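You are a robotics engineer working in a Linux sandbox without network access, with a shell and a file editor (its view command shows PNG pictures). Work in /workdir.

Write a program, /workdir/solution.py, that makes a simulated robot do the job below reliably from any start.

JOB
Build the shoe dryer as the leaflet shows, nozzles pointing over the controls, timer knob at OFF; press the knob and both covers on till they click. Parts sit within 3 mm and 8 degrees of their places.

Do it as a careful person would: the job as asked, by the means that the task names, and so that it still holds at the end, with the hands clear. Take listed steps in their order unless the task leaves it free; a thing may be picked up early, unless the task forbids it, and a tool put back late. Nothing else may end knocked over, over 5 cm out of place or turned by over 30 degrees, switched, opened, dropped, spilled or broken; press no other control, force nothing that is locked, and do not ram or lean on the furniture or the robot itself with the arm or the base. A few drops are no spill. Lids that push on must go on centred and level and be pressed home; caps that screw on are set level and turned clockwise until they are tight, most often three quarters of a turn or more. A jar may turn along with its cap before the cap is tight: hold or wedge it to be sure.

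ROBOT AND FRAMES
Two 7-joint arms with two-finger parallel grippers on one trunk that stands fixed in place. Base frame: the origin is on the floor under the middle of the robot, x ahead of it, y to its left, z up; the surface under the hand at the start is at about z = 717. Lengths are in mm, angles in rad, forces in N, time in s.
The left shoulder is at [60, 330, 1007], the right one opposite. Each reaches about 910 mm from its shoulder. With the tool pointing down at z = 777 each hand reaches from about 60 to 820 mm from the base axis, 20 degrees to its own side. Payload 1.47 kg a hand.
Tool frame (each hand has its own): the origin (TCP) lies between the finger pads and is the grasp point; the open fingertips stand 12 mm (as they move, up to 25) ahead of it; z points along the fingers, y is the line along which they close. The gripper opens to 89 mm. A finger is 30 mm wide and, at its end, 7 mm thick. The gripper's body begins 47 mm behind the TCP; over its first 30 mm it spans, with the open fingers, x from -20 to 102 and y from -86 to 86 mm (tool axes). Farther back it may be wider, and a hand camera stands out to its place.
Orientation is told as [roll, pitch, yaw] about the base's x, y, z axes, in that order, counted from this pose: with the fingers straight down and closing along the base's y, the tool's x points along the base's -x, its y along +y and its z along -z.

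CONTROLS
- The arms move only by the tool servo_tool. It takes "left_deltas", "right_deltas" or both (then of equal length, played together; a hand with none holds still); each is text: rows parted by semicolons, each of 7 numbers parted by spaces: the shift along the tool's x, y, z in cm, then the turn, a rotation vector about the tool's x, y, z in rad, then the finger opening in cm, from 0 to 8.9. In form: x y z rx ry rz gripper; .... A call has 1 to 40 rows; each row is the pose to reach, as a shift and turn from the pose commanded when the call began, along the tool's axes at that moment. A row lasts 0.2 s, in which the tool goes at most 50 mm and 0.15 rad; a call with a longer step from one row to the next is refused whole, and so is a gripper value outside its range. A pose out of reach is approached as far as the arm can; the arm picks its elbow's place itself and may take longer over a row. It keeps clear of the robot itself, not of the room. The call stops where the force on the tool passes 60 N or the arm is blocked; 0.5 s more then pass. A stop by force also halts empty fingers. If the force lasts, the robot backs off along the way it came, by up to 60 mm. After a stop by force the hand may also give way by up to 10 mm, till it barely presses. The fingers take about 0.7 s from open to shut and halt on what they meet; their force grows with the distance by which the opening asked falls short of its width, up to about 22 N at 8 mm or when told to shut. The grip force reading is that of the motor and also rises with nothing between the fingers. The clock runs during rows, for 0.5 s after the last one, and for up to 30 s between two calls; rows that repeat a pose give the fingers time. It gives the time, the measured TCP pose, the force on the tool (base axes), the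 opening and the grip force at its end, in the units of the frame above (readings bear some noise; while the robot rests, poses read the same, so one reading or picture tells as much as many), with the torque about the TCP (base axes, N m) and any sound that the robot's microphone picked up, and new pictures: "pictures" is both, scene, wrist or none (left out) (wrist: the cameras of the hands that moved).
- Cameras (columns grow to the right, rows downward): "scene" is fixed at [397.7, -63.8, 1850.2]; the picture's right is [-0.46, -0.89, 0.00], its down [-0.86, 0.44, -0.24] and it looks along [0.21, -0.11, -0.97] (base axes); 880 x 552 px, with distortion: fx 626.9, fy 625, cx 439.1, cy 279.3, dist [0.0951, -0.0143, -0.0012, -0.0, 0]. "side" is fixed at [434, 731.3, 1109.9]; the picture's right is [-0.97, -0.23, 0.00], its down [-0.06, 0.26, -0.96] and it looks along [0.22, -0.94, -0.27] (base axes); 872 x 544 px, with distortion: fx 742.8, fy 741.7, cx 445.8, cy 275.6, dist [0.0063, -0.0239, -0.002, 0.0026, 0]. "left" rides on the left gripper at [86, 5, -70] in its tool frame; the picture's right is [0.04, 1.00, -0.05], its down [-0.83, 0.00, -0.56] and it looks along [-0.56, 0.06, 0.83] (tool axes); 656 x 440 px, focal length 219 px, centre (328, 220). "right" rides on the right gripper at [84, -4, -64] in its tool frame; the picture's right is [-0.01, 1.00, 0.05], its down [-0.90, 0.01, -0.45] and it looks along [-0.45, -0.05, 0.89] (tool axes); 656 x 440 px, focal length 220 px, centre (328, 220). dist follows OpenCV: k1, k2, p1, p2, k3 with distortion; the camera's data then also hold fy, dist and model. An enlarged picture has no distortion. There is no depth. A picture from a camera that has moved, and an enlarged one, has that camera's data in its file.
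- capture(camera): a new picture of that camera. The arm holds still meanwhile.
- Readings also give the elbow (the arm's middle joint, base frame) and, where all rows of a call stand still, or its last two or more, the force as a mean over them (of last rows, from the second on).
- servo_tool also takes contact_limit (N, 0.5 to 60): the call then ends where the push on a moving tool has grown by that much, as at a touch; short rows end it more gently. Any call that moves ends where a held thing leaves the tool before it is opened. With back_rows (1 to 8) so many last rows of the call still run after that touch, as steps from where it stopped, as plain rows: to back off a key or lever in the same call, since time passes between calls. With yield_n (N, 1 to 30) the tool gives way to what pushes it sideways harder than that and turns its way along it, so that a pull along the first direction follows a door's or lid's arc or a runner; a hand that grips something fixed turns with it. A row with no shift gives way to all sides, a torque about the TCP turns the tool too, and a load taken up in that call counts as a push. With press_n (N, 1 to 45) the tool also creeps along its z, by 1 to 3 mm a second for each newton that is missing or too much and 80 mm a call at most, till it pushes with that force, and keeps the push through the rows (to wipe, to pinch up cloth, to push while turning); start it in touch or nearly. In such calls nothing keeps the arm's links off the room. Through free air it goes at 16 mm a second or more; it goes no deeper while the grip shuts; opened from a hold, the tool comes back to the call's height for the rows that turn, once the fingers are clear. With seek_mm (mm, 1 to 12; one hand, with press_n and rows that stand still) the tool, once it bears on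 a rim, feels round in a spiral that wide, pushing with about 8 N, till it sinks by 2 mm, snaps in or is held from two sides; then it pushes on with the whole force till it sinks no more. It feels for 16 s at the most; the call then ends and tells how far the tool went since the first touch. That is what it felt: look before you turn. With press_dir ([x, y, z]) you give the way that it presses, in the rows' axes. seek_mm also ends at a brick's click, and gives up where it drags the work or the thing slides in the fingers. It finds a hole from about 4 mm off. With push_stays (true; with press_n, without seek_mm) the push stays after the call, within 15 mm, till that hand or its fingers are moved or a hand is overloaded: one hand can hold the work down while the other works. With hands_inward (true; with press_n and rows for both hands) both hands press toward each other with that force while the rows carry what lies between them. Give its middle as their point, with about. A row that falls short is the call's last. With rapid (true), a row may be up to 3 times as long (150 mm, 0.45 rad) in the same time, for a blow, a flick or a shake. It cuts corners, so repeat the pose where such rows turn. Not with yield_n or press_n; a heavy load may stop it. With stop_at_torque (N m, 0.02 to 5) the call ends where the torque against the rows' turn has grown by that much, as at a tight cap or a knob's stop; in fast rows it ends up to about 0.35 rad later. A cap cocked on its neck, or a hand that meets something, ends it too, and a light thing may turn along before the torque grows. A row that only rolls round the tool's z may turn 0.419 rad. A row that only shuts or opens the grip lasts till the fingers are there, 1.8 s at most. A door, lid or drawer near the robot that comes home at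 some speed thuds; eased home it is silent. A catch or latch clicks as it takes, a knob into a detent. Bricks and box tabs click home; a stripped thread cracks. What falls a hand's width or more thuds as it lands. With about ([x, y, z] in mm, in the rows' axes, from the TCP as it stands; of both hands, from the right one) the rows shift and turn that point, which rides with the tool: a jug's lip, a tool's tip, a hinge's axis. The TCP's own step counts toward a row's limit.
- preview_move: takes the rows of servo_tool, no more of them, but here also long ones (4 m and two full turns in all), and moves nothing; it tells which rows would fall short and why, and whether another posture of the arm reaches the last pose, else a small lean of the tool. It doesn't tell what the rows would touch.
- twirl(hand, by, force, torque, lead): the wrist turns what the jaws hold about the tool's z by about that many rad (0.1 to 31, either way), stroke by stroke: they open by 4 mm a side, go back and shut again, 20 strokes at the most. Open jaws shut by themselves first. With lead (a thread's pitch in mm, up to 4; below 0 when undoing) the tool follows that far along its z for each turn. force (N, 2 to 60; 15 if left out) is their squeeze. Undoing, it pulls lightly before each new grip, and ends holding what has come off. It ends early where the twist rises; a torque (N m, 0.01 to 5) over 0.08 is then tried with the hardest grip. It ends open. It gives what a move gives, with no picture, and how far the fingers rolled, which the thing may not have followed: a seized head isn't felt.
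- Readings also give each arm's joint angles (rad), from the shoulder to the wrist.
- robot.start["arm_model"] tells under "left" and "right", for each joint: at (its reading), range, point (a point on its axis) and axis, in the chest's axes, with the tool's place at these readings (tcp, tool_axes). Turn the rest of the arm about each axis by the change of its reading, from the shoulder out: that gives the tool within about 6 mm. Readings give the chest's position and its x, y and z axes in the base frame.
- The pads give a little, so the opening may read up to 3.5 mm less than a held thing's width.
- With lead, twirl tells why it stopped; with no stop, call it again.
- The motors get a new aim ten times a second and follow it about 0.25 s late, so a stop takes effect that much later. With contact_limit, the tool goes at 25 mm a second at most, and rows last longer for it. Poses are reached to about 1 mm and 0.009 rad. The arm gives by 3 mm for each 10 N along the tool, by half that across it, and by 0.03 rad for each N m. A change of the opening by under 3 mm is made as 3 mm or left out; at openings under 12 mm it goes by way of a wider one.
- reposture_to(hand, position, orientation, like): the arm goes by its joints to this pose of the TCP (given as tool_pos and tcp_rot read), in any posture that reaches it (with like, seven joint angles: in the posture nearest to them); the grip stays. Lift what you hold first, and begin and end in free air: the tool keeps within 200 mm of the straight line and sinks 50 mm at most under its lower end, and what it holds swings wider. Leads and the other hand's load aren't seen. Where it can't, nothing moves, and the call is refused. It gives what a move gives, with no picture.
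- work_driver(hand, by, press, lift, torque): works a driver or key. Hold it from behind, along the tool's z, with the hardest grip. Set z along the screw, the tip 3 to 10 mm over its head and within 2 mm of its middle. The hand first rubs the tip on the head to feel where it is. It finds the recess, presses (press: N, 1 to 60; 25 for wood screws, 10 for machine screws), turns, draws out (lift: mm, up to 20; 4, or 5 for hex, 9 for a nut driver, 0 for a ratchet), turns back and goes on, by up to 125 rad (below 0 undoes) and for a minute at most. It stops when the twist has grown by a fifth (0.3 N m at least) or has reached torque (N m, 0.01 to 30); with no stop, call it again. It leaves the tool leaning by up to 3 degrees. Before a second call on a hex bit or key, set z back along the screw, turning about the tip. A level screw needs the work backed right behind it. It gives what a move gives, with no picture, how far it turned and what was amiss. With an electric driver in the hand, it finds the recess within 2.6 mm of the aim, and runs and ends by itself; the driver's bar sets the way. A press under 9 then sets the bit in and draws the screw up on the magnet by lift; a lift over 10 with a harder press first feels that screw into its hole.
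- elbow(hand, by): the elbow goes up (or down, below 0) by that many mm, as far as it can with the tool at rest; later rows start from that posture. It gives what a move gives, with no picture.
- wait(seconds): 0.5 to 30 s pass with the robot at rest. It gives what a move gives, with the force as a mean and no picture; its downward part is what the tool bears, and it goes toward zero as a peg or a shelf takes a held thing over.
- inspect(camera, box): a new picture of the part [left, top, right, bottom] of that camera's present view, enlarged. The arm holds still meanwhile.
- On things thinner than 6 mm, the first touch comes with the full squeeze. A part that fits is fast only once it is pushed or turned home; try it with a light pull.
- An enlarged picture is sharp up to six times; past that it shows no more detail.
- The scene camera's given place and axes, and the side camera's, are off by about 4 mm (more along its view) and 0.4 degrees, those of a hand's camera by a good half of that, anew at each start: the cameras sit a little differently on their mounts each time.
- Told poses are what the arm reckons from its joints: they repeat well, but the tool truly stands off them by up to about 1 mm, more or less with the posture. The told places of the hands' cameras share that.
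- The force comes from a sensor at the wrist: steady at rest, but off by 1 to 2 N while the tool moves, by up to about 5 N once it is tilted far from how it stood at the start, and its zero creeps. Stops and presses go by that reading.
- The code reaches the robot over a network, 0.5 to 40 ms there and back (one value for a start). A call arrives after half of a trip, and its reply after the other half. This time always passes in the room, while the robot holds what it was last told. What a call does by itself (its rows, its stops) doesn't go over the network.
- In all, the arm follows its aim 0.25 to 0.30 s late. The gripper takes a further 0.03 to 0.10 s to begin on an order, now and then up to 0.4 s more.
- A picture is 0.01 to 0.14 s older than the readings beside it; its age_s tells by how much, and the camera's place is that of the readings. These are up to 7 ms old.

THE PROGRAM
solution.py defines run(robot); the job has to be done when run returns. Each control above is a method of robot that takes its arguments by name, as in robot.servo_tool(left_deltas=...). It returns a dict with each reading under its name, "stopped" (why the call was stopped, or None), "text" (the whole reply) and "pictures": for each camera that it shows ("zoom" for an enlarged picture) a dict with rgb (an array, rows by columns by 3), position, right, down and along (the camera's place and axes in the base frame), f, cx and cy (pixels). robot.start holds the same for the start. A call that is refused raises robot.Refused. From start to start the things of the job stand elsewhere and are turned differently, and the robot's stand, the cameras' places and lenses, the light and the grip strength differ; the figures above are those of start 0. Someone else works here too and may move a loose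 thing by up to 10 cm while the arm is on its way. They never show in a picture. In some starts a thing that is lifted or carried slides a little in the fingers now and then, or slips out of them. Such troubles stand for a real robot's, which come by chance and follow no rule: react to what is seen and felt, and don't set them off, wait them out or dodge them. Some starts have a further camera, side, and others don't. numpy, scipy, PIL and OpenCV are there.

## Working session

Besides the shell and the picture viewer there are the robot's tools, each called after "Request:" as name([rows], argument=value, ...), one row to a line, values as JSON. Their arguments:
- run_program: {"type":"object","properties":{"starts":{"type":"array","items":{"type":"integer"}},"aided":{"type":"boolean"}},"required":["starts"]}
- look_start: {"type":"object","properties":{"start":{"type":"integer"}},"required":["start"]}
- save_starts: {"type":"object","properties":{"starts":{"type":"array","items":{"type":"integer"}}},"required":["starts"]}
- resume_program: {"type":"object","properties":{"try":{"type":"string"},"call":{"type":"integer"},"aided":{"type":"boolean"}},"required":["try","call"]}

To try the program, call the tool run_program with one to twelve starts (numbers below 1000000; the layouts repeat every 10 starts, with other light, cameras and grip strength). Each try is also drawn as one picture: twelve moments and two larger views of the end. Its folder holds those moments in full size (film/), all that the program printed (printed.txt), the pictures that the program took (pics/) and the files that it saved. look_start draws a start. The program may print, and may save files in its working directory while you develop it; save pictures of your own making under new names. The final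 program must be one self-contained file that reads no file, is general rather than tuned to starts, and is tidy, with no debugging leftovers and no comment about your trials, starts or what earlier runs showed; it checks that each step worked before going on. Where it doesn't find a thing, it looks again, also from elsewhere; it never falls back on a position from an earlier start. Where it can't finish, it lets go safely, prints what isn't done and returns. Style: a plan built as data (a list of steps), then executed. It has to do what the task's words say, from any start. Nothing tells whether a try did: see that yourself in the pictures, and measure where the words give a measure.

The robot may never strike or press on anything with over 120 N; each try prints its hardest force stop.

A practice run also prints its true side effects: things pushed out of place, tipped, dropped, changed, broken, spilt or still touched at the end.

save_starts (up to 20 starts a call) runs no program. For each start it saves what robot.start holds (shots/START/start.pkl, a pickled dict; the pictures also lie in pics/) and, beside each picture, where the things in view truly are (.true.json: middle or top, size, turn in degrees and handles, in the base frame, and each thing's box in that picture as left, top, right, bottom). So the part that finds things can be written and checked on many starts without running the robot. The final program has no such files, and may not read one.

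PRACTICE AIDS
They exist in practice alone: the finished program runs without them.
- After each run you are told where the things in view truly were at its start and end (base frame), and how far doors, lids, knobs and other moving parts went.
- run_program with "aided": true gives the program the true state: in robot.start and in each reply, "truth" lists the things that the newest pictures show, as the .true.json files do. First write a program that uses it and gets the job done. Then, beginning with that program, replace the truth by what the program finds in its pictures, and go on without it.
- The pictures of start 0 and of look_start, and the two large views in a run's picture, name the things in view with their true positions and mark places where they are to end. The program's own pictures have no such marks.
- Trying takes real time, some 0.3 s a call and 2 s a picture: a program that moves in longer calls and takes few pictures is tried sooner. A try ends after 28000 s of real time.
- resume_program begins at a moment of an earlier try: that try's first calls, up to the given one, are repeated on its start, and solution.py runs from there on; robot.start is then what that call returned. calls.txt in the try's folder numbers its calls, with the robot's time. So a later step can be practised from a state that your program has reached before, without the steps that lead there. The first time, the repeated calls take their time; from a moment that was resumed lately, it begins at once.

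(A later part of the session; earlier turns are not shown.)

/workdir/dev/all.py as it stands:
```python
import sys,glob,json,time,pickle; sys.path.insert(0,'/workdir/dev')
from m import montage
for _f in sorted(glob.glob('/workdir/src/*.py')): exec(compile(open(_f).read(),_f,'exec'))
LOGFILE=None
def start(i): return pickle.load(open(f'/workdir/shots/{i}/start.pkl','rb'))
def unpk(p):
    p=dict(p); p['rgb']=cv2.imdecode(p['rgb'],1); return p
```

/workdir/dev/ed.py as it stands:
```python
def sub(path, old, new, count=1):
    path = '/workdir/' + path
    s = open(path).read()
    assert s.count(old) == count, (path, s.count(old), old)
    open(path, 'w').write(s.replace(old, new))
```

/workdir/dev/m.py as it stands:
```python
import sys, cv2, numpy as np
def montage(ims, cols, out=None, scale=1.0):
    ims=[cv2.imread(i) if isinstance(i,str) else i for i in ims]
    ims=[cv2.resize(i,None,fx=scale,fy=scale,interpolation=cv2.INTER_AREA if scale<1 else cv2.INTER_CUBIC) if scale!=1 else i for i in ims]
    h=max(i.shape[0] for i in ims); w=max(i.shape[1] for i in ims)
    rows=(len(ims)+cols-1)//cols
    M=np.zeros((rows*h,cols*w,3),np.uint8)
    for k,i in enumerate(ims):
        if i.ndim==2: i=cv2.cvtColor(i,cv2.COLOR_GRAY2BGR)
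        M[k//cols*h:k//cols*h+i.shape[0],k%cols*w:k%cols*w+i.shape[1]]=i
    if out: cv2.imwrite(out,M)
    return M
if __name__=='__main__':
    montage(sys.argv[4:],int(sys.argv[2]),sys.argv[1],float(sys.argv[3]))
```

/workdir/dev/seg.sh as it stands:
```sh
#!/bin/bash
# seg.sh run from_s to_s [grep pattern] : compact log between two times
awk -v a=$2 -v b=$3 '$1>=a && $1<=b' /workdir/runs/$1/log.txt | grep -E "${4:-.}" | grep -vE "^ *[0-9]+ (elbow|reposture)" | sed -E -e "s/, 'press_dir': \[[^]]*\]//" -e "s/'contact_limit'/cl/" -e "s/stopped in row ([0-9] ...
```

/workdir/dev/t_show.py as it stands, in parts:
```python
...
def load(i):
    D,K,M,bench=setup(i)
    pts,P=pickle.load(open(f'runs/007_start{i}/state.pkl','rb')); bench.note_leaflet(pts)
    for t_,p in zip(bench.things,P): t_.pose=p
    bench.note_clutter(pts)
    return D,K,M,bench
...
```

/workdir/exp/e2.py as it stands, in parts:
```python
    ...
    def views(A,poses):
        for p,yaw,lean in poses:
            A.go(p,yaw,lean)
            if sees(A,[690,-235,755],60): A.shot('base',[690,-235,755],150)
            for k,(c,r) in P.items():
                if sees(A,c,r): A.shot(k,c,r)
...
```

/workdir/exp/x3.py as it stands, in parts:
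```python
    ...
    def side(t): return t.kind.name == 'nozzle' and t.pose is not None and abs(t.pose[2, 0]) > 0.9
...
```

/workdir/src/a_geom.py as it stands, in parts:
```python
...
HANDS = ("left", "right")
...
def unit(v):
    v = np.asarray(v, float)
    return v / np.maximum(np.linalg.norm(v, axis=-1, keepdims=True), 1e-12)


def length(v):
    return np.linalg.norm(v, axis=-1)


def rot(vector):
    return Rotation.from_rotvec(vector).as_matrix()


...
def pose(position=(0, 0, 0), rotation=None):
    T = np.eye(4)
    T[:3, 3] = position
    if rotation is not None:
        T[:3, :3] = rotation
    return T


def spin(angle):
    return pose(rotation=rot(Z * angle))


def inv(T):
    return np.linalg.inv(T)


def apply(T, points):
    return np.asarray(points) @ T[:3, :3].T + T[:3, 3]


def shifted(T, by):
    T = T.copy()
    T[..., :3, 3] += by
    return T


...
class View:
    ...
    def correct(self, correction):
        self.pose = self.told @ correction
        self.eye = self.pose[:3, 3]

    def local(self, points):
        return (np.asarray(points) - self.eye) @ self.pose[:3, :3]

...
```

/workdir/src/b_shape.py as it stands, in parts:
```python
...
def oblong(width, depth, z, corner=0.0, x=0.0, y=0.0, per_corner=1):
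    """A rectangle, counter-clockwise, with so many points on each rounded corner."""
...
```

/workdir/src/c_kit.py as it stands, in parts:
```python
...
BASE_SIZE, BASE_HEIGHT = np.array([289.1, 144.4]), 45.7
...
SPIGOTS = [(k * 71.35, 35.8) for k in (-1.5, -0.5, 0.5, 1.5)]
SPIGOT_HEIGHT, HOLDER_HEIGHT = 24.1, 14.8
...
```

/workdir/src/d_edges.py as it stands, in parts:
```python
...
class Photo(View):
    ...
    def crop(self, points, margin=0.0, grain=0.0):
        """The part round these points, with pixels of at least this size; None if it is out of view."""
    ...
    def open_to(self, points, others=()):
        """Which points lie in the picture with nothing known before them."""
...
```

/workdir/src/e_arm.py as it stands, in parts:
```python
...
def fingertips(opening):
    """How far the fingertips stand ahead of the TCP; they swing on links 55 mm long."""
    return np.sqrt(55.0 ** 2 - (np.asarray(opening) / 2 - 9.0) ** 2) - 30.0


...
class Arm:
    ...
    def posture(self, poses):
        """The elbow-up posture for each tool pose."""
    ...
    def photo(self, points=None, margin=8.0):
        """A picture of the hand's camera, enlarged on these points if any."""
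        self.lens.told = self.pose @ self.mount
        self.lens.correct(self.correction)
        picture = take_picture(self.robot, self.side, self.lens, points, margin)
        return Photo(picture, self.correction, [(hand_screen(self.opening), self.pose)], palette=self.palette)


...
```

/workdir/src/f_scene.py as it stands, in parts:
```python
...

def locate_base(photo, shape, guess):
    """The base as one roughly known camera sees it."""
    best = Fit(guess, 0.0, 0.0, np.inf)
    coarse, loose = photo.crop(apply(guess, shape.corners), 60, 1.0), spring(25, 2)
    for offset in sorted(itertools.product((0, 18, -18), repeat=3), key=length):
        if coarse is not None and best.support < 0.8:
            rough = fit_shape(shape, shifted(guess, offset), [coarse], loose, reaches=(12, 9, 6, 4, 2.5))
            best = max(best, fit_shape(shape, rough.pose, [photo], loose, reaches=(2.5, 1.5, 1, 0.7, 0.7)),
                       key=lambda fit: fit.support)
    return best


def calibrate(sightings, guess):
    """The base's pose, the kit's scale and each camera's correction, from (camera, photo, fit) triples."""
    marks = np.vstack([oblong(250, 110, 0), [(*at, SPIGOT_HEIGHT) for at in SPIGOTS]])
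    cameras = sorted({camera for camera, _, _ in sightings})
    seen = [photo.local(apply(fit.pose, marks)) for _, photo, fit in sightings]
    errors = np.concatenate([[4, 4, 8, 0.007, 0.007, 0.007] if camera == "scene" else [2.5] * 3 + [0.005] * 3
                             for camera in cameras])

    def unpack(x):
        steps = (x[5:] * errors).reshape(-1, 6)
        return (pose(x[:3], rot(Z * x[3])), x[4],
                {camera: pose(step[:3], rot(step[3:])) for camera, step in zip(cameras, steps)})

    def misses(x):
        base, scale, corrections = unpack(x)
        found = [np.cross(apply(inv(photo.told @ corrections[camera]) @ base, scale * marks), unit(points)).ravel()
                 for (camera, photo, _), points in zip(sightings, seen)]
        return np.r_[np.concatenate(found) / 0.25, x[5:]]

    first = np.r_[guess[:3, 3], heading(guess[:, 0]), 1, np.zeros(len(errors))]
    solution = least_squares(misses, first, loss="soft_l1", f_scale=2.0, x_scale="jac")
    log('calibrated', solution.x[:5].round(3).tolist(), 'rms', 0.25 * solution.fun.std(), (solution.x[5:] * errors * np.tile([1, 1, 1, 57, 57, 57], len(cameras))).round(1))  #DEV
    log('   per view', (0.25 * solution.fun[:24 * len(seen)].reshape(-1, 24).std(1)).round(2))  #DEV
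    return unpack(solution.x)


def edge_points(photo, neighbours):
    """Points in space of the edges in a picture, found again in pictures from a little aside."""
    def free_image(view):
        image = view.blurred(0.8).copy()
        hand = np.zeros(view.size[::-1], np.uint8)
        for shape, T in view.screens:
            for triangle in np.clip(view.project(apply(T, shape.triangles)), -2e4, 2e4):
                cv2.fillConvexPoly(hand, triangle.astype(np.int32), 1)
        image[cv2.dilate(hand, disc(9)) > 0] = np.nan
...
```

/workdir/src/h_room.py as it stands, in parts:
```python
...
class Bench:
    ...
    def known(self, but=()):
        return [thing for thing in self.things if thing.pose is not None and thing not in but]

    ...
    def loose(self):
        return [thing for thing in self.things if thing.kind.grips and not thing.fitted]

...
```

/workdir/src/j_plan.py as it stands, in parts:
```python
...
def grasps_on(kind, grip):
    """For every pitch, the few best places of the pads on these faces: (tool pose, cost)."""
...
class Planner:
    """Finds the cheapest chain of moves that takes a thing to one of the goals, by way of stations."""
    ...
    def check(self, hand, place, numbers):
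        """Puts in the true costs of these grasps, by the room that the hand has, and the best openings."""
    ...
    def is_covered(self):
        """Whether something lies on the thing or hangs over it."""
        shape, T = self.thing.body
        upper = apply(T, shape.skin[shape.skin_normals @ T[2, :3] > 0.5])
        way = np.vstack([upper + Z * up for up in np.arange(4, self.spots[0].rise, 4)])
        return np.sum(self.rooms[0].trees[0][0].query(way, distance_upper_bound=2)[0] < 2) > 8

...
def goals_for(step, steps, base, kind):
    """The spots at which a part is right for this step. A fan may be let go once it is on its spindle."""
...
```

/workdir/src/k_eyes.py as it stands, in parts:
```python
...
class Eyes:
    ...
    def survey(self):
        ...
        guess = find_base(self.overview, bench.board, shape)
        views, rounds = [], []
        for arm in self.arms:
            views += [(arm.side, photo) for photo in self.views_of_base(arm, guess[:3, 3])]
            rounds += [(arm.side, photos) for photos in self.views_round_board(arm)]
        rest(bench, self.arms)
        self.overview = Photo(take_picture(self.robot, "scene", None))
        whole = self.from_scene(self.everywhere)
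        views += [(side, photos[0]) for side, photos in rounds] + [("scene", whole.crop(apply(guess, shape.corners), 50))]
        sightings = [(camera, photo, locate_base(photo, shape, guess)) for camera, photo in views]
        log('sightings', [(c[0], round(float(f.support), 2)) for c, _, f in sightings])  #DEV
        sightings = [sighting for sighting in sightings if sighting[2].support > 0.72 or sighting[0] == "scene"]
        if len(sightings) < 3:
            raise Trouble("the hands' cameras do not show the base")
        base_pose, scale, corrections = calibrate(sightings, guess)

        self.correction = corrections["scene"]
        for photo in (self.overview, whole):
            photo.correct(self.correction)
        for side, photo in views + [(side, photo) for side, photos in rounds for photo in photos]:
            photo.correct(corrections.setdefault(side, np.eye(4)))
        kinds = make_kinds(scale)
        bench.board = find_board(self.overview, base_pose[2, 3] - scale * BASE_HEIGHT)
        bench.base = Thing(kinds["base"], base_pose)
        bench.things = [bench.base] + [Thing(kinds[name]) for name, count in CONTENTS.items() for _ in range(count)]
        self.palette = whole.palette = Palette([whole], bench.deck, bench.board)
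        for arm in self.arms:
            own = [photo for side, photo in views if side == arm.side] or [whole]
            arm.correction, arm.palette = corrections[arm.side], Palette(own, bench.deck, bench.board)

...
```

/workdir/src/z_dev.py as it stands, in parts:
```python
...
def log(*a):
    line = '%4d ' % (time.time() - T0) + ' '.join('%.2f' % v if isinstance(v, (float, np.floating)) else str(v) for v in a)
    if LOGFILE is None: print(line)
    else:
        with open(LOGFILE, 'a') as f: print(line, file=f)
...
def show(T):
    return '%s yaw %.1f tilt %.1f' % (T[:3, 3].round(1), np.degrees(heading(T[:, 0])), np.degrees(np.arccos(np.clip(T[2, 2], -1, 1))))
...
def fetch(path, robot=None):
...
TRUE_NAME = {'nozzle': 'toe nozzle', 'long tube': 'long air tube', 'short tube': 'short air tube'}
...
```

```bash
cd /workdir && python3 - <<'E'
exec(open('/workdir/dev/ed.py').read())
s=open('/workdir/src/f_scene.py').read()
a=s.index('def calibrate('); b=s.index('def edge_points(')
new='''SCENE_ERRORS, MOUNT_ERRORS, ARM_ERRORS = (3, 3, 6, 0.005, 0.005, 0.005), (2, 2, 4, 0.003, 0.003, 0.003), (0.5,) * 3 + (0.001,) * 3


def calibrate(sightings, guess):
    """The base's pose, the kit's scale and each camera's correction, from (camera, photo, fit) triples."""
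    marks = np.vstack([oblong(250, 110, 0), [(*at, SPIGOT_HEIGHT) for at in SPIGOTS]])
    cameras = ("scene", *HANDS)
    seen = [unit(photo.local(apply(fit.pose, marks))) for _, photo, fit in sightings]
    errors = np.array([SCENE_ERRORS] + 2 * [MOUNT_ERRORS] + [np.multiply(ARM_ERRORS, s[0] in HANDS) for s in sightings])

    def unpack(x):
        changes = [pose(step[:3], rot(step[3:])) for step in x[5:].reshape(-1, 6) * errors]
        return shifted(guess, x[:3]) @ spin(x[3] / 100), 1 + x[4] / 100, dict(zip(cameras, changes)), changes[3:]

    def misses(x):
        base, scale, corrections, slips = unpack(x)
        found = [np.cross(apply(inv(photo.told @ corrections[camera] @ slip) @ base, scale * marks), rays).ravel()
                 / np.hypot(0.1, 0.4 * fit.doubt) for (camera, photo, fit), rays, slip in zip(sightings, seen, slips)]
        return np.r_[np.concatenate(found), x[5:]]

    solution = least_squares(misses, np.zeros(5 + errors.size), loss="soft_l1", f_scale=2.0)
    log('calibrated', solution.x[:5].round(3).tolist(), 'rms', solution.fun.std(), (solution.x[5:].reshape(-1, 6) * errors * [1, 1, 1, 57, 57, 57])[:3].ravel().round(1))  #DEV
    log('   per view', (solution.fun[:24 * len(seen)].reshape(-1, 24).std(1)).round(1), solution.x[23:].reshape(-1, 6).std(1).round(1))  #DEV
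    return unpack(solution.x)[:3]


'''
open('/workdir/src/f_scene.py','w').write(s[:a]+new+s[b:])
E
cat > dev/t_cal.py <<'E'
exec(open('/workdir/dev/all.py').read())
verbose=len(sys.argv)>1
if not verbose: log=lambda *a: None
def truth(s):
    tr=json.load(open(glob.glob(f'/workdir/shots/{s}/pics/*scene*.true.json')[0])); return tr['things'] if isinstance(tr,dict) else tr
data=[(f.split('/')[-1][:-4],fetch(f)) for f in sorted(glob.glob('/workdir/dev/cal/*.pkl'))]
for arm_err,maxd in [((0.5,0.001),1.0)] if verbose else [((0.01,0.00001),1),((0.3,0.0005),1),((0.5,0.001),1),((0.5,0.001),0.36),((0.8,0.002),1),((0.3,0.002),1)]:
    ARM_ERRORS=(arm_err[0],)*3+(arm_err[1],)*3
    res=[]
    for run,(out,guess,things) in data:
        t=time.time()
        S=[s for s in out if s[2].support>0.72 and s[2].doubt<maxd or s[0]=='scene']
        base,scale,cor=calibrate(S,guess)
        P=S[-1][1].told@cor['scene']; E=[]
        for name,p in things:
            m=apply(P,p); d=unit(m-P[:3,3])
            same=[u for u in truth(int(run.split('start')[1])) if u['name']==TRUE_NAME.get(name,name) and 'centre' in u and u.get('tilt',0)<2]
            if not same: continue
            c=np.array(min(same,key=lambda u: length(m-u['centre']))['centre'])
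            if length(c-m)>12: continue
            h={'drip cup':12.5,'short tube':76.7,'long tube':134.6,'air filter':14.4,'intake cover':17.4}[name]*scale/2
            z=base[2,3]-scale*BASE_HEIGHT+h
            if z-c[2]>4: z-=8
            E.append(m+d*(z-m[2])/d[2]-c)
        E=np.array(E); res.append((length(E[:,:2]).max(),E[:,2].mean(),scale))
    res=np.array(res); print(arm_err,maxd,'xy max',res[:,0].round(1),'z',res[:,1].round(1),'scale',(res[:,2]*1000).round(), '%.1fs'%(time.time()-t))
E
python3 dev/t_cal.py; python3 dev/t_cal.py v | cut -c1-200
```

```text
(0.01, 1e-05) 1 xy max [1.7 2.1 1.4 1.3 1.9 1.2 1.4 1.8 1. ] z [-0.9  0.4 -0.4  0.4  2.3  0.1  0.3  0.5  0.1] scale [1007. 1004. 1009.  980.  988.  959.  979.  964.  977.] 0.4s
(0.3, 0.0005) 1 xy max [2.4 2.2 2.5 0.9 1.3 1.1 1.3 0.9 1.4] z [-0.7 -0.3 -0.3  0.4  1.8 -0.9  0.5  1.4 -0. ] scale [1008. 1004. 1009.  980.  986.  960.  980.  963.  977.] 0.4s
(0.5, 0.001) 1 xy max [2.3 2.3 2.5 1.  1.6 1.  1.6 1.3 1.5] z [-0.5 -0.4 -0.2  0.4  1.6 -1.   0.6  1.2 -0. ] scale [1008. 1005. 1008.  980.  985.  959.  980.  964.  977.] 0.3s
(0.5, 0.001) 0.36 xy max [2.2 1.9 1.9 1.7 1.6 1.5 1.5 1.5 1.6] z [-0.2  1.3 -0.  -0.1  1.9 -0.1 -0.2  0.9 -0.1] scale [1009. 1001. 1008.  981.  985.  955.  981.  962.  978.] 0.2s
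(0.8, 0.002) 1 xy max [2.1 2.4 2.2 1.4 2.  1.1 1.9 1.8 1.6] z [-0.4 -0.6 -0.2  0.6  1.4 -1.   0.7  0.7 -0. ] scale [1008. 1005. 1008.  979.  984.  959.  979.  965.  976.] 0.3s
(0.3, 0.002) 1 xy max [2.  2.3 2.1 1.2 1.8 1.1 1.6 2.2 1.9] z [-0.4 -0.4 -0.1  0.6  1.8 -1.1  0.7  0.4 -0.2] scale [1007. 1005. 1008.  979.  986.  960.  980.  966.  977.] 0.3s
   0 calibrated [-0.388, -0.07, 0.517, -0.111, 0.795] rms 0.40 [ 0.7 -1.   0.6  0.2  0.3  0.2  0.3 -2.1  1.8  0.   0.1 -0.1  0.7  0.1  0.3  0.1 -0.1 -0.3]
   0    per view [0.2 0.4 0.1 0.2 0.3 0.4 0.8 0.3 0.2 0.3 0.1] [0.4 0.5 0.5 0.3 0.5 0.4 0.5 0.2 0.3 0.3 0. ]
   0 calibrated [0.524, -0.381, -2.366, -0.718, 0.45] rms 0.34 [ 0.4  1.4 -2.7 -0.1  0.1 -0.4 -0.3 -0.9  2.3  0.2  0.  -0.3  2.   0.7  1.8 -0.   0.1  0. ]
   0    per view [0.1 0.2 0.3 0.1 0.3 0.2 0.3 0.2 0.2 0.5 0.1] [0.5 0.6 0.6 0.1 0.5 0.5 0.2 0.2 0.1 0.4 0. ]
   1 calibrated [-0.344, -0.153, 0.314, -0.06, 0.823] rms 0.40 [ 0.6 -1.  -0.   0.2  0.3  0.1  0.4 -2.   1.5  0.   0.  -0.1  0.7  0.4 -0.3  0.1 -0.1 -0.4]
   1    per view [0.2 0.3 0.3 0.2 0.4 0.3 0.8 0.2 0.1 0.4 0.1] [0.5 0.5 0.6 0.5 0.5 0.5 0.4 0.  0.3 0.4 0. ]
   1 calibrated [-0.119, -0.041, -0.133, 0.247, -2.011] rms 0.30 [-0.  -0.4 -1.1 -0.1  0.2 -0.1 -0.9  0.3  1.7  0.1  0.   0.2 -0.3  1.8  0.2 -0.1 -0.1  0. ]
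   1    per view [0.1 0.3 0.2 0.7 0.5 0.3 0.1 0.1 0.2 0.3 0.  0.1 0.1 0.1 0.2] [0.2 0.4 0.5 0.6 0.2 0.2 0.3 0.2 0.5 0.3 0.1 0.1 0.2 0.3 0. ]
   2 calibrated [-0.027, 0.021, -0.615, -0.023, -1.46] rms 0.28 [-2.1  0.5 -2.9 -0.1 -0.2 -0.1 -0.6  1.6 -3.9  0.  -0.  -0.1  1.2 -0.4 -6.4 -0.2 -0.1  0.1]
   2    per view [0.1 0.2 0.1 0.1 0.2 0.2 0.  0.1 0.2 0.2 0.1] [0.3 0.3 0.3 0.3 0.3 0.3 0.2 0.5 0.9 0.6 0. ]
   3 calibrated [0.739, 0.021, -1.245, -0.077, -4.068] rms 0.40 [-1.7 -0.4 -5.8 -0.1  0.2  0.2 -0.4  0.2 -5.1  0.   0.  -0.  -2.8 -2.1  4.5 -0.1  0.1 -0.1]
   3    per view [0.1 0.2 0.1 0.2 0.2 0.1 0.2 0.1 0.1 0.3 0.2 0.3 1.2 0.3] [0.2 0.9 0.6 0.2 0.1 0.1 0.5 0.6 0.3 0.1 0.3 0.6 0.3 0. ]
   3 calibrated [-0.257, -0.144, 0.335, 0.341, -1.996] rms 0.38 [ 0.2 -0.3 -1.6 -0.2  0.2 -0.2 -1.3  0.5  1.5  0.   0.1  0.1 -0.5  2.2  0.  -0.1 -0.1 -0.1]
   3    per view [0.2 0.2 0.1 1.  0.4 0.2 0.2 0.1 0.3 0.3 0.1] [0.3 0.4 0.5 0.5 0.2 0.2 0.2 0.2 0.4 0.4 0. ]
   4 calibrated [-1.397, 0.116, 1.822, 0.545, -3.61] rms 0.45 [ 0.9 -1.5 -6.5  0.2  0.5 -0.2 -0.6  1.1  1.5 -0.1 -0.1  0.   1.4 -0.1 -1.8 -0.2 -0.3  0. ]
   4    per view [0.4 0.2 0.5 0.2 0.2 0.3 0.3 0.3 0.3 0.5 0.4 0.2 0.2 0.1 0.1] [0.5 0.9 1.1 0.3 0.3 0.3 0.3 0.8 1.3 0.7 0.4 0.2 0.3 0.3 0. ]
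   4 calibrated [-0.27, -0.293, 0.561, 1.554, -2.328] rms 0.44 [ 1.3  1.3  0.4 -0.2  0.2  0.1 -0.7  2.7 -1.3 -0.1  0.1 -0.1  2.7 -1.1  3.6 -0.   0.1  0. ]
   4    per view [0.2 0.1 0.1 1.3 0.3 0.2 0.2 0.2 0.2 0.1 0.1] [0.4 0.3 0.2 0.6 0.4 0.2 0.2 0.4 0.5 0.3 0. ]
(0.5, 0.001) 1.0 xy max [2.3 2.3 2.5 1.  1.6 1.  1.6 1.3 1.5] z [-0.5 -0.4 -0.2  0.4  1.6 -1.   0.6  1.2 -0. ] scale [1008. 1005. 1008.  980.  985.  959.  980.  964.  977.] 0.3s
```

```bash
cd /workdir && python3 - <<'E'
exec(open('/workdir/dev/ed.py').read())
sub('src/f_scene.py','''SCENE_ERRORS, MOUNT_ERRORS, ARM_ERRORS = (3, 3, 6, 0.005, 0.005, 0.005), (2, 2, 4, 0.003, 0.003, 0.003), (0.5,) * 3 + (0.001,) * 3


''','')
sub('src/f_scene.py','''def locate_base(''','''SCENE_ERRORS = (3, 3, 6, 0.005, 0.005, 0.005)           # standard errors of the told poses: shifts, then turns
MOUNT_ERRORS = (2, 2, 4, 0.003, 0.003, 0.003)
ARM_ERRORS = (0.35, 0.35, 0.35, 0.0006, 0.0006, 0.0006)


def locate_base(''')
sub('src/k_eyes.py','''        views += [(side, photos[0]) for side, photos in rounds] + [("scene", whole.crop(apply(guess, shape.corners), 50))]
        sightings = [(camera, photo, locate_base(photo, shape, guess)) for camera, photo in views]
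        log('sightings', [(c[0], round(float(f.support), 2)) for c, _, f in sightings])  #DEV
        sightings = [sighting for sighting in sightings if sighting[2].support > 0.72 or sighting[0] == "scene"]
''','''        views += [(side, photo) for side, photos in rounds for photo in photos]
        views.append(("scene", whole.crop(apply(guess, shape.corners), 50)))
        sightings = [(camera, photo, locate_base(photo, shape, guess)) for camera, photo in views
                     if photo.open_to(apply(guess, shape.corners)).mean() > 0.7]
        log('sightings', [(c[0], round(float(f.support), 2)) for c, _, f in sightings])  #DEV
        sightings = [(camera, photo, fit) for camera, photo, fit in sightings
                     if (fit.support > 0.7 and fit.doubt < 1) or camera == "scene"]
''')
sub('src/k_eyes.py','''        for side, photo in views + [(side, photo) for side, photos in rounds for photo in photos]:
            photo.correct(corrections.setdefault(side, np.eye(4)))
''','''        for camera, photo in views:
            photo.correct(corrections[camera])
''')
E
grep "==== turn [34]" runs/016_start19/log.txt runs/016_start18/log.txt | cut -c1-90
cat > /tmp/d1.py <<'E'
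exec(open('/workdir/dev/all.py').read())
for run,turn,p,tilt in [('016_start19',4,[567.,351.1,717.],0),('016_start18',4,[533.9,68.5,709.],0)]:
    w,=fetch(sorted(glob.glob(f'/workdir/runs/{run}/ck/0*.pkl'))[turn]); b=w.bench
    th=[t for t in b.loose() if t.kind.name=='timer knob'][0]; st=w.steps[3]
    print(show(th.pose), b.board.z, b.table, [ (t.kind.name, length(t.middle-th.middle).round()) for t in b.known((th,)) if length(t.middle-th.middle)<110])
    goals=goals_for(st,w.steps,b.base,th.kind)
    P=Planner(b,th,goals)
    print('covered',P.is_covered(), 'finite', np.isfinite(P.costs).sum(2), np.isfinite(P.costs.sum(1)).sum(1))
    for h in (0,1):
        n=np.flatnonzero(np.isfinite(P.costs[h].sum(0)))
        if len(n):
            P.check(h,0,n); P.check(h,1,n); print(h, np.isfinite(P.costs[h][:,n]).sum(1), np.isfinite(P.costs[h].sum(0)).sum())
    print([ (round(np.degrees(np.arccos(-T[2,2]))), apply(T,Z*fingertips(30)).round(1).tolist(), round(c,1)) for T,c in grasps_on(th.kind, th.kind.grips[0]) if T[2,2]<-0.6 and T[1,2]>=0])
E
python3 /tmp/d1.py | sed 's/np.float64//g'
```

```text
runs/016_start19/log.txt: 263 ==== turn 3 call 204 done 2 missing ['peg', 'peg']
runs/016_start19/log.txt: 294 ==== turn 4 call 237 done 3 missing ['peg', 'peg']
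runs/016_start18/log.txt: 269 ==== turn 3 call 219 done 3 missing ['holder', 'peg', 'peg']
runs/016_start18/log.txt: 281 ==== turn 4 call 235 done 3 missing ['holder', 'peg', 'peg']
[569.1 354.2 719.1] yaw -155.4 tilt 0.0 719.1275741564618 711.1275741564618 [('drip cup', (68.0)), ('long tube', (78.0)), ('holder', (91.0))]
covered False finite [[208 107]
 [  0   0]] [107   0]
0 [11 85] 11
[(0, [0.0, 0.0, 2.7], (0.6)), (0, [0.0, 0.0, 1.7], (0.5)), (0, [0.0, 0.0, 4.7], (1.2)), (10, [0.0, 6.3, 4.7], (0.9)), (10, [0.0, 0.7, 1.7], (0.5)), (20, [0.0, 1.5, 1.6], (0.4)), (20, [0.0, 8.0, 7.2], (1.3)), (30, [0.0, 9.1, 10.1], (1.4)), (30, [0.0, -3.5, -4.1], (0.3)), (30, [0.0, 2.5, 1.6], (0.3)), (30, [0.0, -5.2, -5.1], (0.5)), (30, [0.0, -0.0, -2.1], (0.3)), (40, [0.0, -3.9, -2.0], (0.6)), (40, [0.0, -1.3, -5.0], (0.3)), (40, [0.0, 10.8, 11.7], (1.1)), (40, [0.0, 3.5, 1.6], (0.3)), (40, [0.0, 1.5, -5.3], (0.3)), (50, [0.0, -1.9, -3.0], (0.6)), (50, [0.0, 9.4, 13.6], (1.5)), (50, [0.0, 0.1, -2.1], (0.4)), (50, [0.0, 4.8, 1.9], (0.3)), (50, [0.0, 2.2, -1.2], (0.3))]
[533.9  68.5 709. ] yaw -67.7 tilt 1.0 719.3866210558499 711.3866210558499 [('drip cup', (82.0)), ('intake cover', (93.0))]
covered False finite [[0 0]
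 [0 0]] [0 0]
[(0, [0.0, 0.0, 2.6], (0.6)), (0, [0.0, 0.0, 1.6], (0.5)), (10, [0.0, 6.3, 4.6], (0.9)), (10, [0.0, 0.7, 1.6], (0.5)), (20, [0.0, 1.6, 1.5], (0.4)), (20, [0.0, 8.0, 7.1], (1.0)), (30, [0.0, 9.1, 10.0], (1.5)), (30, [0.0, -3.4, -4.2], (0.3)), (30, [0.0, 2.5, 1.5], (0.4)), (30, [0.0, -0.7, -5.0], (0.3)), (30, [0.0, -6.2, -3.5], (0.7)), (40, [0.0, -3.9, -2.1], (0.7)), (40, [0.0, -2.6, -3.6], (0.4)), (40, [0.0, 10.2, 12.3], (1.2)), (40, [0.0, 3.6, 1.5], (0.3)), (40, [0.0, 0.3, -3.8], (0.3)), (50, [0.0, 9.4, 13.5], (1.5)), (50, [0.0, 0.2, -2.2], (0.4)), (50, [0.0, 4.8, 1.8], (0.3)), (50, [0.0, -2.4, -5.2], (0.7)), (50, [0.0, 2.2, -1.3], (0.3))]
```

```bash
cd /workdir && grep -B9 "same twice" runs/016_start12/log.txt | grep -v "#" | cut -c1-150 | tail -3; grep -E "MOVE drip|close drip|same twice" runs/016_start12/log.txt | grep -B8 "same twice" | cut -c1-150; echo; grep -B5 "row 1 steps" runs/016_start15/log.txt | cut -c1-200; echo;  grep -B7 -A4 "fingers missed" runs/016_start11/log.txt | cut -c1-170; grep -B3 -A8 "slipped out" runs/016_start11/log.txt | cut -c1-170
```

```text
 452 reposture right 0.35 0.04 29.70 3.17 0.36 0.31 t=486.6
 454   close drip cup 0.95 327.68 0.33 [-0.38 -0.46 -0.93] [558.8 216.2 719.8] yaw 92.9 tilt 0.6 65 TRUE off [-0.3 -0.8 -1.2] yaw -87.0 tilt 0
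 454 TROUBLE the drip cup does not look the same twice
 430 MOVE drip cup right cost 5.23 lean 29>29 w 51.62 open [68. 61.] tips [-0.  -9.6  9.4] from [558.8 216.1 721.2] yaw 92.8 tilt 0.0 to seat [831.1 -
 435   close drip cup 0.95 330.88 0.32 [ 0.07  0.17 -1.02] [558.8 216.2 720.2] yaw 93.0 tilt 0.6 62 TRUE off [-0.2 -0.8 -0.8] yaw -87.0 tilt 0
 435 MOVE drip cup right cost 6.87 lean 50>50 w 51.62 open [68. 61.] tips [-2.4 -9.  13.8] from [558.8 216.2 720.2] yaw 93.0 tilt 0.6 to seat [831.1 -
 438   close drip cup 0.93 392.00 0.31 [-0.06 -0.28 -0.1 ] [558.8 216.  720.1] yaw 92.8 tilt 0.1 63 TRUE off [-0.2 -1.  -0.9] yaw -87.0 tilt 0
 439 MOVE drip cup left cost 9.48 lean 0>0 w 51.62 open [68. 68.] tips [0. 0. 5.] from [558.8 216.  720.1] yaw 92.8 tilt 0.1 to board [560.8 258.2 721
 446   close drip cup 0.93 430.72 0.37 [0.39 0.72 0.62] [559.2 216.7 720.7] yaw 92.8 tilt 0.1 64 TRUE off [ 0.2 -0.3 -0.3] yaw -87.0 tilt 0
 446 MOVE drip cup right cost 5.19 lean 29>29 w 51.62 open [68. 61.] tips [-0.  -9.6  9.4] from [559.2 216.7 720.7] yaw 92.8 tilt 0.1 to seat [831.1 -
 454   close drip cup 0.95 327.68 0.33 [-0.38 -0.46 -0.93] [558.8 216.2 719.8] yaw 92.9 tilt 0.6 65 TRUE off [-0.3 -0.8 -1.2] yaw -87.0 tilt 0
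 454 TROUBLE the drip cup does not look the same twice

1192    #972 t=1176 l 5  at [430.3 -17.3 831.3] err [-0.7  0.   0.6] 0.001 o 30.10 F [-0.2  0.3  0.6] elb 113  
1193    #973 t=1177 l 4  at [403.3  54.4 869.4] err [-0.8  0.5  0.5] 0.005 o 30.10 F [-0.4  0.1  0.4] elb 122  
1193    #974 t=1179 l 4  at [377.  125.3 907.3] err [-0.2  0.2  0.2] 0.004 o 30.10 F [-0.1  0.2  0.5] elb 138  
1194    #975 t=1181 l 4  at [352.6 190.9 942.5] err [ 2.2 -5.5 -2.9] 0.043 o 30.10 F [-0.2 -0.1  0.4] elb 161  ['left hand out of reach, approached as far as the arm can: row 4 (row 4: joint 5, 7 at i
1197 reposture left 1.68 -1.46 161.15 159.29 0.51 3.13 t=1185.1
1197 TROUBLE row 1 steps farther than a row can; nothing moved

 432    #374 t=454 l 5  at [485.2 389.7 841.5] err [0.6 0.  0. ] 0.004 o 69.00 F [ 0.  -0.2 -0.1] elb 3  
 433    #375 t=455 l 4  at [518.4 400.8 809.8] err [ 0.6  0.4 -0.2] 0.004 o 69.00 F [ 0.   0.3 -0.3] elb 7  
 433   close drip cup 0.95 405.76 0.31 [ 0.99  0.28 -0.72] [517.6 413.5 738.7] yaw 20.7 tilt 0.2 61 TRUE off [ 0.7 -1.5  1.9] yaw 21.0 tilt 0
 433 MOVE drip cup left cost 3.92 lean 20>19 w 53.08 open [69. 62.] tips [2.6 9.8 7.5] from [517.6 413.5 738.7] yaw 20.7 tilt 0.2 to seat [785.7 125.5 784.4] yaw -85.3 ti
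 434    #377 t=457 l 2  at [518.3 404.6 799.8] err [-0.5  0.4 -0.1] 0.007 o 69.00 F [-0.1  0.1 -0.4] elb 7  
 436    #378 t=459 l 10 {'contact_limit': 5} at [517.5 416.2 766.6] err [-0.5  0.6 -0.5] 0.003 o 69.00 F [ 0.   0.  -0.5] elb 6  
 436    #379 t=460 l 1  at [517.6 416.2 766.6] err [-0.4  0.6 -0.5] 0.003 o 43.30 F [-0.2  0.  -0.2] elb 6  
 436 TROUBLE the fingers missed the drip cup
 437    #380 t=461 l 1  at [517.6 416.2 766.6] err [-0.4  0.6 -0.5] 0.003 o 53.00 F [-0.2  0.2 -0.5] elb 6  
 438    #381 t=463 l 6  at [520.1 400.2 809.7] err [ 0.1 -0.   0.4] 0.003 o 53.00 F [-0.1  0.2 -1. ] elb 7  
 438    #382 t=464 l 5  at [476.5 387.1 849.7] err [-0.4  0.6 -0.3] 0.003 o 30.40 F [-0.5  0.1 -0.9] elb 2  
 439    #383 t=466 l 5  at [428.9 371.8 895.4] err [-0.2  0.5  0.3] 0.003 o 30.40 F [ 0.3  0.4 -0.8] elb 8  
 749    #688 t=803 r 7 {'contact_limit': 20} at [ 700.8 -161.9  804.3] err [ 0.2 -0.4 -0. ] 0.004 o 37.80 F [-0.2 -0.7  1.4] elb 3  
 749   in hand nozzle 0.91 284.80 0.33 [0.03 0.12 0.26] [-0.5   0.59  0.66] 131 TRUE off [1.2 0.8 2.4] yaw -150.0 tilt 60
 751    #690 t=804 r 5  at [ 699.5 -169.3  831.7] err [ 0.7 -0.1  0.3] 0.064 o 28.50 F [-0.5 -0.7  1.2] elb 6 stopped in row 5 (right hand): the held thing left the tool;
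 751 TROUBLE the part slipped out of the fingers
 751    #691 t=806 r 5  at [ 586.6 -214.6  884. ] err [-0.5 -0.1  0.2] 0.006 o 28.50 F [-0.3 -1.   1.6] elb 16  
 752 reposture right 0.21 0.01 16.48 1.53 0.17 0.19 t=806.9
 753    #693 t=808 r 4  at [ 486.6 -254.5  930. ] err [-0.7  0.1 -0.1] 0.005 o 28.50 F [-0.3 -0.6  0.6] elb 0  
 753    #694 t=810 r 4  at [ 387.2 -294.9  976.9] err [-0.2 -0.1  0.4] 0.006 o 28.50 F [ 0.2 -0.4  1.2] elb 21  
 754    #695 t=811 r 4  at [ 299.6 -330.2 1016.7] err [-0.4 -0.3 -0.3] 0.003 o 28.50 F [-0.2 -0.3  0.5] elb 87  
 755 reposture right -0.26 -0.05 87.12 15.91 0.20 0.31 t=812.5
 755   base 0.96 [ 0.26  0.08 -0.  ] 0.02
 757 ==== turn 17 call 699 done 15 missing []
```

```bash
cd /workdir && dev/seg.sh 016_start15 1170 1197 . 150 | head -30 >/dev/null; awk '$1>=1178 && $1<=1193' runs/016_start15/log.txt | cut -c1-170 | grep -v found; dev/seg.sh 016_start11 440 455 "review|found|MOVE|close|hand" 170
```

```text
1179 MOVE short tube left cost 5.12 lean 41>50 w 22.57 open [39. 32.] tips [-3.3  0.  63.6] from [ 469.4 -206.2  731.9] yaw -170.1 tilt 90.0 to seat [797.2  75.  772. ] y
1181    #966 t=1163 l 5  at [ 437.8 -160.5  792.8] err [-0.  -0.1  0.4] 0.005 o 38.70 F [-0.9 -0.1  0. ] elb 17  
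1182    #967 t=1165 l 5  at [ 451.  -124.4  789.2] err [-0.6 -1.  -0.4] 0.002 o 38.70 F [-0.4  0.   0.4] elb 141  
1183 reposture left 0.64 0.64 141.96 142.01 1.33 0.01 t=1166.8
1184    #969 t=1168 l 4  at [461.  -98.9 788.4] err [-0.2 -1.4  0.7] 0.027 o 38.70 F [0.  0.  0.3] elb 356  
1185 reposture left 1.35 0.09 356.44 116.67 1.30 1.36 t=1170.9
1186   close short tube 0.10 316.80 3.06 [2.88 0.04 0.4 ] [ 472.3 -206.2  732.3] yaw -166.1 tilt 89.9 144 TRUE off [-142.5   79.1  -29.6] yaw 4.0 tilt 0
1190 TROUBLE the short tube is not where it was seen
1192    #972 t=1176 l 5  at [430.3 -17.3 831.3] err [-0.7  0.   0.6] 0.001 o 30.10 F [-0.2  0.3  0.6] elb 113  
1193    #973 t=1177 l 4  at [403.3  54.4 869.4] err [-0.8  0.5  0.5] 0.005 o 30.10 F [-0.4  0.1  0.4] elb 122  
1193    #974 t=1179 l 4  at [377.  125.3 907.3] err [-0.2  0.2  0.2] 0.004 o 30.10 F [-0.1  0.2  0.5] elb 138  
 444 review drip cup False 0.04 441.60 [ 2.27 -2.26 0. ]
 446 MOVE drip cup left cost 4.68 lean 19>19 w 53.08 open [69. 62.] tips [7.2 7.2 7.5] from [563.2 375.6 739.4] yaw 11.5 tilt 0.1 to seat [785.7 125.5 784.4] yaw -85.3 ti
 449 close drip cup 0.91 403.84 0.32 [ 0.79 -0.11 -0.68] [564. 375.5 738.7] yaw 11.4 tilt 0.1 65 TRUE off [ 0. -1.6 1.9] yaw 11.0 tilt 0
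 449 MOVE drip cup left cost 4.23 lean 20>19 w 53.08 open [69. 62.] tips [7.2 7.2 7.5] from [564. 375.5 738.7] yaw 11.4 tilt 0.1 to seat [785.7 125.5 784.4] yaw -85.3 til
 454 in hand drip cup 0.93 381.12 0.29 [-0.07 0.61 -0.17] [ 0. -0.45 -0.14] 66 TRUE off [-0.1 -1.3 1.3] yaw 11.0 tilt 0
```

```bash
cd /workdir && for r in runs/016_* runs/015_*; do echo $r $(awk '$1>15' $r/log.txt | grep -oE "#[0-9]+ .* elb [0-9]+" | awk '$NF>100{printf "%s:%s ", $1,$NF}'); done; sed -n '965,975p' runs/016_start15/calls.txt | cut -c1-330
```

```text
runs/016_start11
runs/016_start12 #406:120 #427:125 #590:103
runs/016_start15 #967:141 #969:356 #972:113 #973:122 #974:138 #975:161
runs/016_start18
runs/016_start19
runs/015_start15
965 1158.5 s inspect
966 1162.8 s servo_tool
967 1165.2 s servo_tool
968 1166.8 s reposture_to
969 1168.3 s servo_tool
970 1170.9 s reposture_to
971 1170.9 s inspect
972 1175.9 s servo_tool
973 1177.3 s servo_tool
974 1178.7 s servo_tool
975 1180.8 s servo_tool
```

```bash
cd /workdir && grep -E "#(40[3-8]|42[5-9]) " runs/016_start12/log.txt | cut -c1-140; cat > /tmp/d2.py <<'E'
exec(open('/workdir/dev/all.py').read())
for run,n,h in [('016_start15',971,0),('016_start12',408,1),('016_start12',409,1),('016_start12',410,1),('016_start12',429,1)]:
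    w,=fetch(sorted(glob.glob(f'/workdir/runs/{run}/ck/0*.pkl'))[-1]); b=w.bench; arm=b.arms[h]
    g=glob.glob(f'/workdir/runs/{run}/pics/{n}_*m.json')
    if not g: print('none',n); continue
    p=json.load(open(g[0])); T=pose(p['position'],np.column_stack([p['right'],p['down'],p['along']]))@inv(arm.mount)
    print(run,n,T[:3,3],T[:3,2],{k:v[0].round(2) for k,v in arm.posture(T[None]).items()})
E
python3 /tmp/d2.py
```

```text
 441    #403 t=466 r 4  at [385.9 -97.1 910.4] err [-0.1  0.2 -0.8] 0.005 o 29.60 F [-0.2 -0.2 -0.2] elb 6  
 442    #404 t=468 r 4  at [ 339.3 -221.2  967. ] err [-0.8  0.2 -0.7] 0.001 o 29.60 F [ 0.   0.  -0.4] elb 84  
 443    #406 t=470 r 4  at [ 300.  -329.8 1017. ] err [ 0.   0.2 -0.1] 0.008 o 29.60 F [-0.2  0.2 -0.5] elb 120  
 444    #408 t=473 l 4  at [382.3 291.3 947.2] err [-0.  -2.4  1.6] 0.006 o 68.00 F [ 0.3 -0.1  0. ] elb 4  
 457    #425 t=496 r 4  at [ 392.7 -100.9  916.1] err [-0.9  0.  -0.1] 0.004 o 29.60 F [-0.3  0.1  0. ] elb 2  
 458    #426 t=497 r 4  at [ 343.  -223.3  970. ] err [-0.7 -0.2 -0. ] 0.003 o 29.60 F [-0.6 -0.1 -0.1] elb 39  
 458    #427 t=498 r 4  at [ 299.9 -330.3 1016.5] err [-0.1 -0.3 -0.6] 0.004 o 29.60 F [-0.3  0.2  0. ] elb 125  
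016_start15 971 [ 377.35   77.33 1755.2 ] [ 0.69  0.3  -0.66] {'wrist': array([ 152.63,   37.71, 1876.17]), 'elbow': array([ 112.27,  165.02, 1551.4 ]), 'hinge': array([0.14, 0.84, 0.53]), 'slack': np.float64(-272.83), 'bend': np.float64(2.19), 'twist': np.float64(1.18), 'roll': np.float64(0.7)}
none 408
016_start12 409 [605.56  85.1  774.02] [ 0.   -0.01 -1.  ] {'wrist': array([ 544.46,   41.64, 1021.13]), 'elbow': array([ 277.68, -163.01, 1122.56]), 'hinge': array([-0.61,  0.79, -0.01]), 'slack': np.float64(38.11), 'bend': np.float64(1.06), 'twist': np.float64(0.02), 'roll': np.float64(-0.49)}
none 410
none 429
```

```bash
cd /workdir && ls runs/016_start15/pics | tail -24 | grep png | tr '\n' ' '; cat > /tmp/d2.py <<'E'
exec(open('/workdir/dev/all.py').read())
import os
for run in ['016_start15','016_start11','016_start12','015_start15']:
    w,=fetch(sorted(glob.glob(f'/workdir/runs/{run}/ck/0*.pkl'))[0]); b=w.bench; seen=set()
    for g in sorted(glob.glob(f'/workdir/runs/{run}/pics/*m.json')+glob.glob(f'/workdir/runs/{run}/pics/*t.json')):
        p=json.load(open(g))
        if p['position'][2]>1500: continue
        for arm in b.arms:
            T=pose(p['position'],np.column_stack([p['right'],p['down'],p['along']]))@inv(arm.mount)
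            key=' %s \\d+ .*at \\[ *%d\\.\\d* +%d\\.'%(arm.side[0],T[0,3],T[1,3])
            q=arm.posture(T[None])
            if (q['bend'][0]<0.65 or q['twist'][0]>1.0) and key not in seen and re.search(key,open(f'/workdir/runs/{run}/log.txt').read()):
                seen.add(key); print(run,os.path.basename(g)[:4],arm.side,T[:3,3].round(),{k:float(q[k][0].round(2)) for k in ('slack','bend','twist','roll')}, re.search(key+'.*(elb \\d+)',open(f'/workdir/runs/{run}/log.txt').read()).group(1))
E
python3 /tmp/d2.py | tail -32
```

```text
969_zoom.png 970_zoom.png 971_zoom.png 972_zoom.png 973_zoom.png 974_zoom.png 975_zoom.png 980_zoom.png 983_zoom.png 986_zoom.png 989_zoom.png 993_zoom.png 016_start11 653_ left [685. 296. 914.] {'slack': 164.66, 'bend': 0.58, 'twist': 0.01, 'roll': 0.01} elb 5
016_start11 658_ left [700. 296. 901.] {'slack': 152.46, 'bend': 0.57, 'twist': 0.01, 'roll': 0.03} elb 6
016_start11 918_ left [572.  34. 802.] {'slack': 171.03, 'bend': 0.61, 'twist': 0.52, 'roll': -1.44} elb 8
016_start12 133_ right [ 565. -135.  784.] {'slack': 229.78, 'bend': 0.39, 'twist': 0.23, 'roll': 2.42} elb 17
016_start12 300_ right [ 622. -366.  797.] {'slack': 182.15, 'bend': 0.64, 'twist': 0.24, 'roll': 1.2} elb 5
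016_start12 305_ right [ 627. -360.  783.] {'slack': 177.37, 'bend': 0.62, 'twist': 0.26, 'roll': 1.19} elb 8
016_start12 548_ right [641. -22. 778.] {'slack': 118.82, 'bend': 0.73, 'twist': 1.08, 'roll': 1.97} elb 10
016_start12 712_ left [784.  71. 831.] {'slack': 51.64, 'bend': 0.6, 'twist': 0.47, 'roll': -2.25} elb 10
016_start12 827_ right [657. 154. 878.] {'slack': 71.28, 'bend': 0.5, 'twist': 0.86, 'roll': -1.23} elb 16
016_start12 831_ right [811.   6. 930.] {'slack': 37.56, 'bend': 0.47, 'twist': 0.43, 'roll': -0.6} elb 7
016_start12 839_ right [781.  -0. 930.] {'slack': 66.73, 'bend': 0.37, 'twist': 0.53, 'roll': -0.7} elb 7
015_start15 079_ right [695. 126. 949.] {'slack': 59.33, 'bend': 0.54, 'twist': 0.0, 'roll': -0.1} elb 8
015_start15 156_ left [633. -67. 787.] {'slack': 62.64, 'bend': 1.05, 'twist': 1.12, 'roll': -0.24} elb 9
015_start15 161_ left [634. -66. 762.] {'slack': 61.69, 'bend': 1.03, 'twist': 1.16, 'roll': -0.29} elb 9
015_start15 166_ left [636. -55. 770.] {'slack': 64.6, 'bend': 1.05, 'twist': 1.15, 'roll': -0.3} elb 9
015_start15 168_ left [640. -30. 788.] {'slack': 69.72, 'bend': 1.08, 'twist': 1.12, 'roll': -0.3} elb 8
015_start15 198_ left [574. -57. 783.] {'slack': 115.47, 'bend': 1.03, 'twist': 1.31, 'roll': -2.04} elb 4
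015_start15 206_ left [562. -63. 765.] {'slack': 114.85, 'bend': 1.04, 'twist': 1.32, 'roll': -2.0} elb 2
015_start15 208_ left [540. -74. 781.] {'slack': 120.62, 'bend': 1.07, 'twist': 1.28, 'roll': -2.01} elb 0
015_start15 239_ right [567. -87. 786.] {'slack': 191.88, 'bend': 0.9, 'twist': 1.33, 'roll': -0.81} elb 6
015_start15 271_ left [577. -55. 785.] {'slack': 112.74, 'bend': 1.06, 'twist': 1.32, 'roll': -2.03} elb 17
015_start15 276_ left [576. -54. 761.] {'slack': 111.72, 'bend': 1.03, 'twist': 1.35, 'roll': -1.99} elb 18
015_start15 280_ left [565. -60. 769.] {'slack': 113.76, 'bend': 1.05, 'twist': 1.32, 'roll': -1.99} elb 17
015_start15 283_ left [543. -72. 785.] {'slack': 118.94, 'bend': 1.08, 'twist': 1.27, 'roll': -2.0} elb 12
015_start15 315_ right [569. -83. 784.] {'slack': 212.72, 'bend': 0.86, 'twist': 1.65, 'roll': 1.28} elb 15
015_start15 320_ right [568. -84. 760.] {'slack': 208.09, 'bend': 0.86, 'twist': 1.69, 'roll': 1.34} elb 17
015_start15 322_ right [565. -96. 768.] {'slack': 214.96, 'bend': 0.87, 'twist': 1.66, 'roll': 1.33} elb 15
015_start15 324_ right [ 560. -120.  784.] {'slack': 226.93, 'bend': 0.9, 'twist': 1.6, 'roll': 1.31} elb 12
015_start15 349_ right [565. -86. 787.] {'slack': 191.32, 'bend': 0.91, 'twist': 1.32, 'roll': -0.81} elb 17
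015_start15 385_ left [577. -54. 762.] {'slack': 109.99, 'bend': 1.1, 'twist': 1.41, 'roll': -1.9} elb 22
015_start15 389_ left [565. -60. 769.] {'slack': 113.44, 'bend': 1.11, 'twist': 1.39, 'roll': -1.9} elb 21
015_start15 391_ left [541. -72. 782.] {'slack': 119.49, 'bend': 1.14, 'twist': 1.35, 'roll': -1.91} elb 17
```

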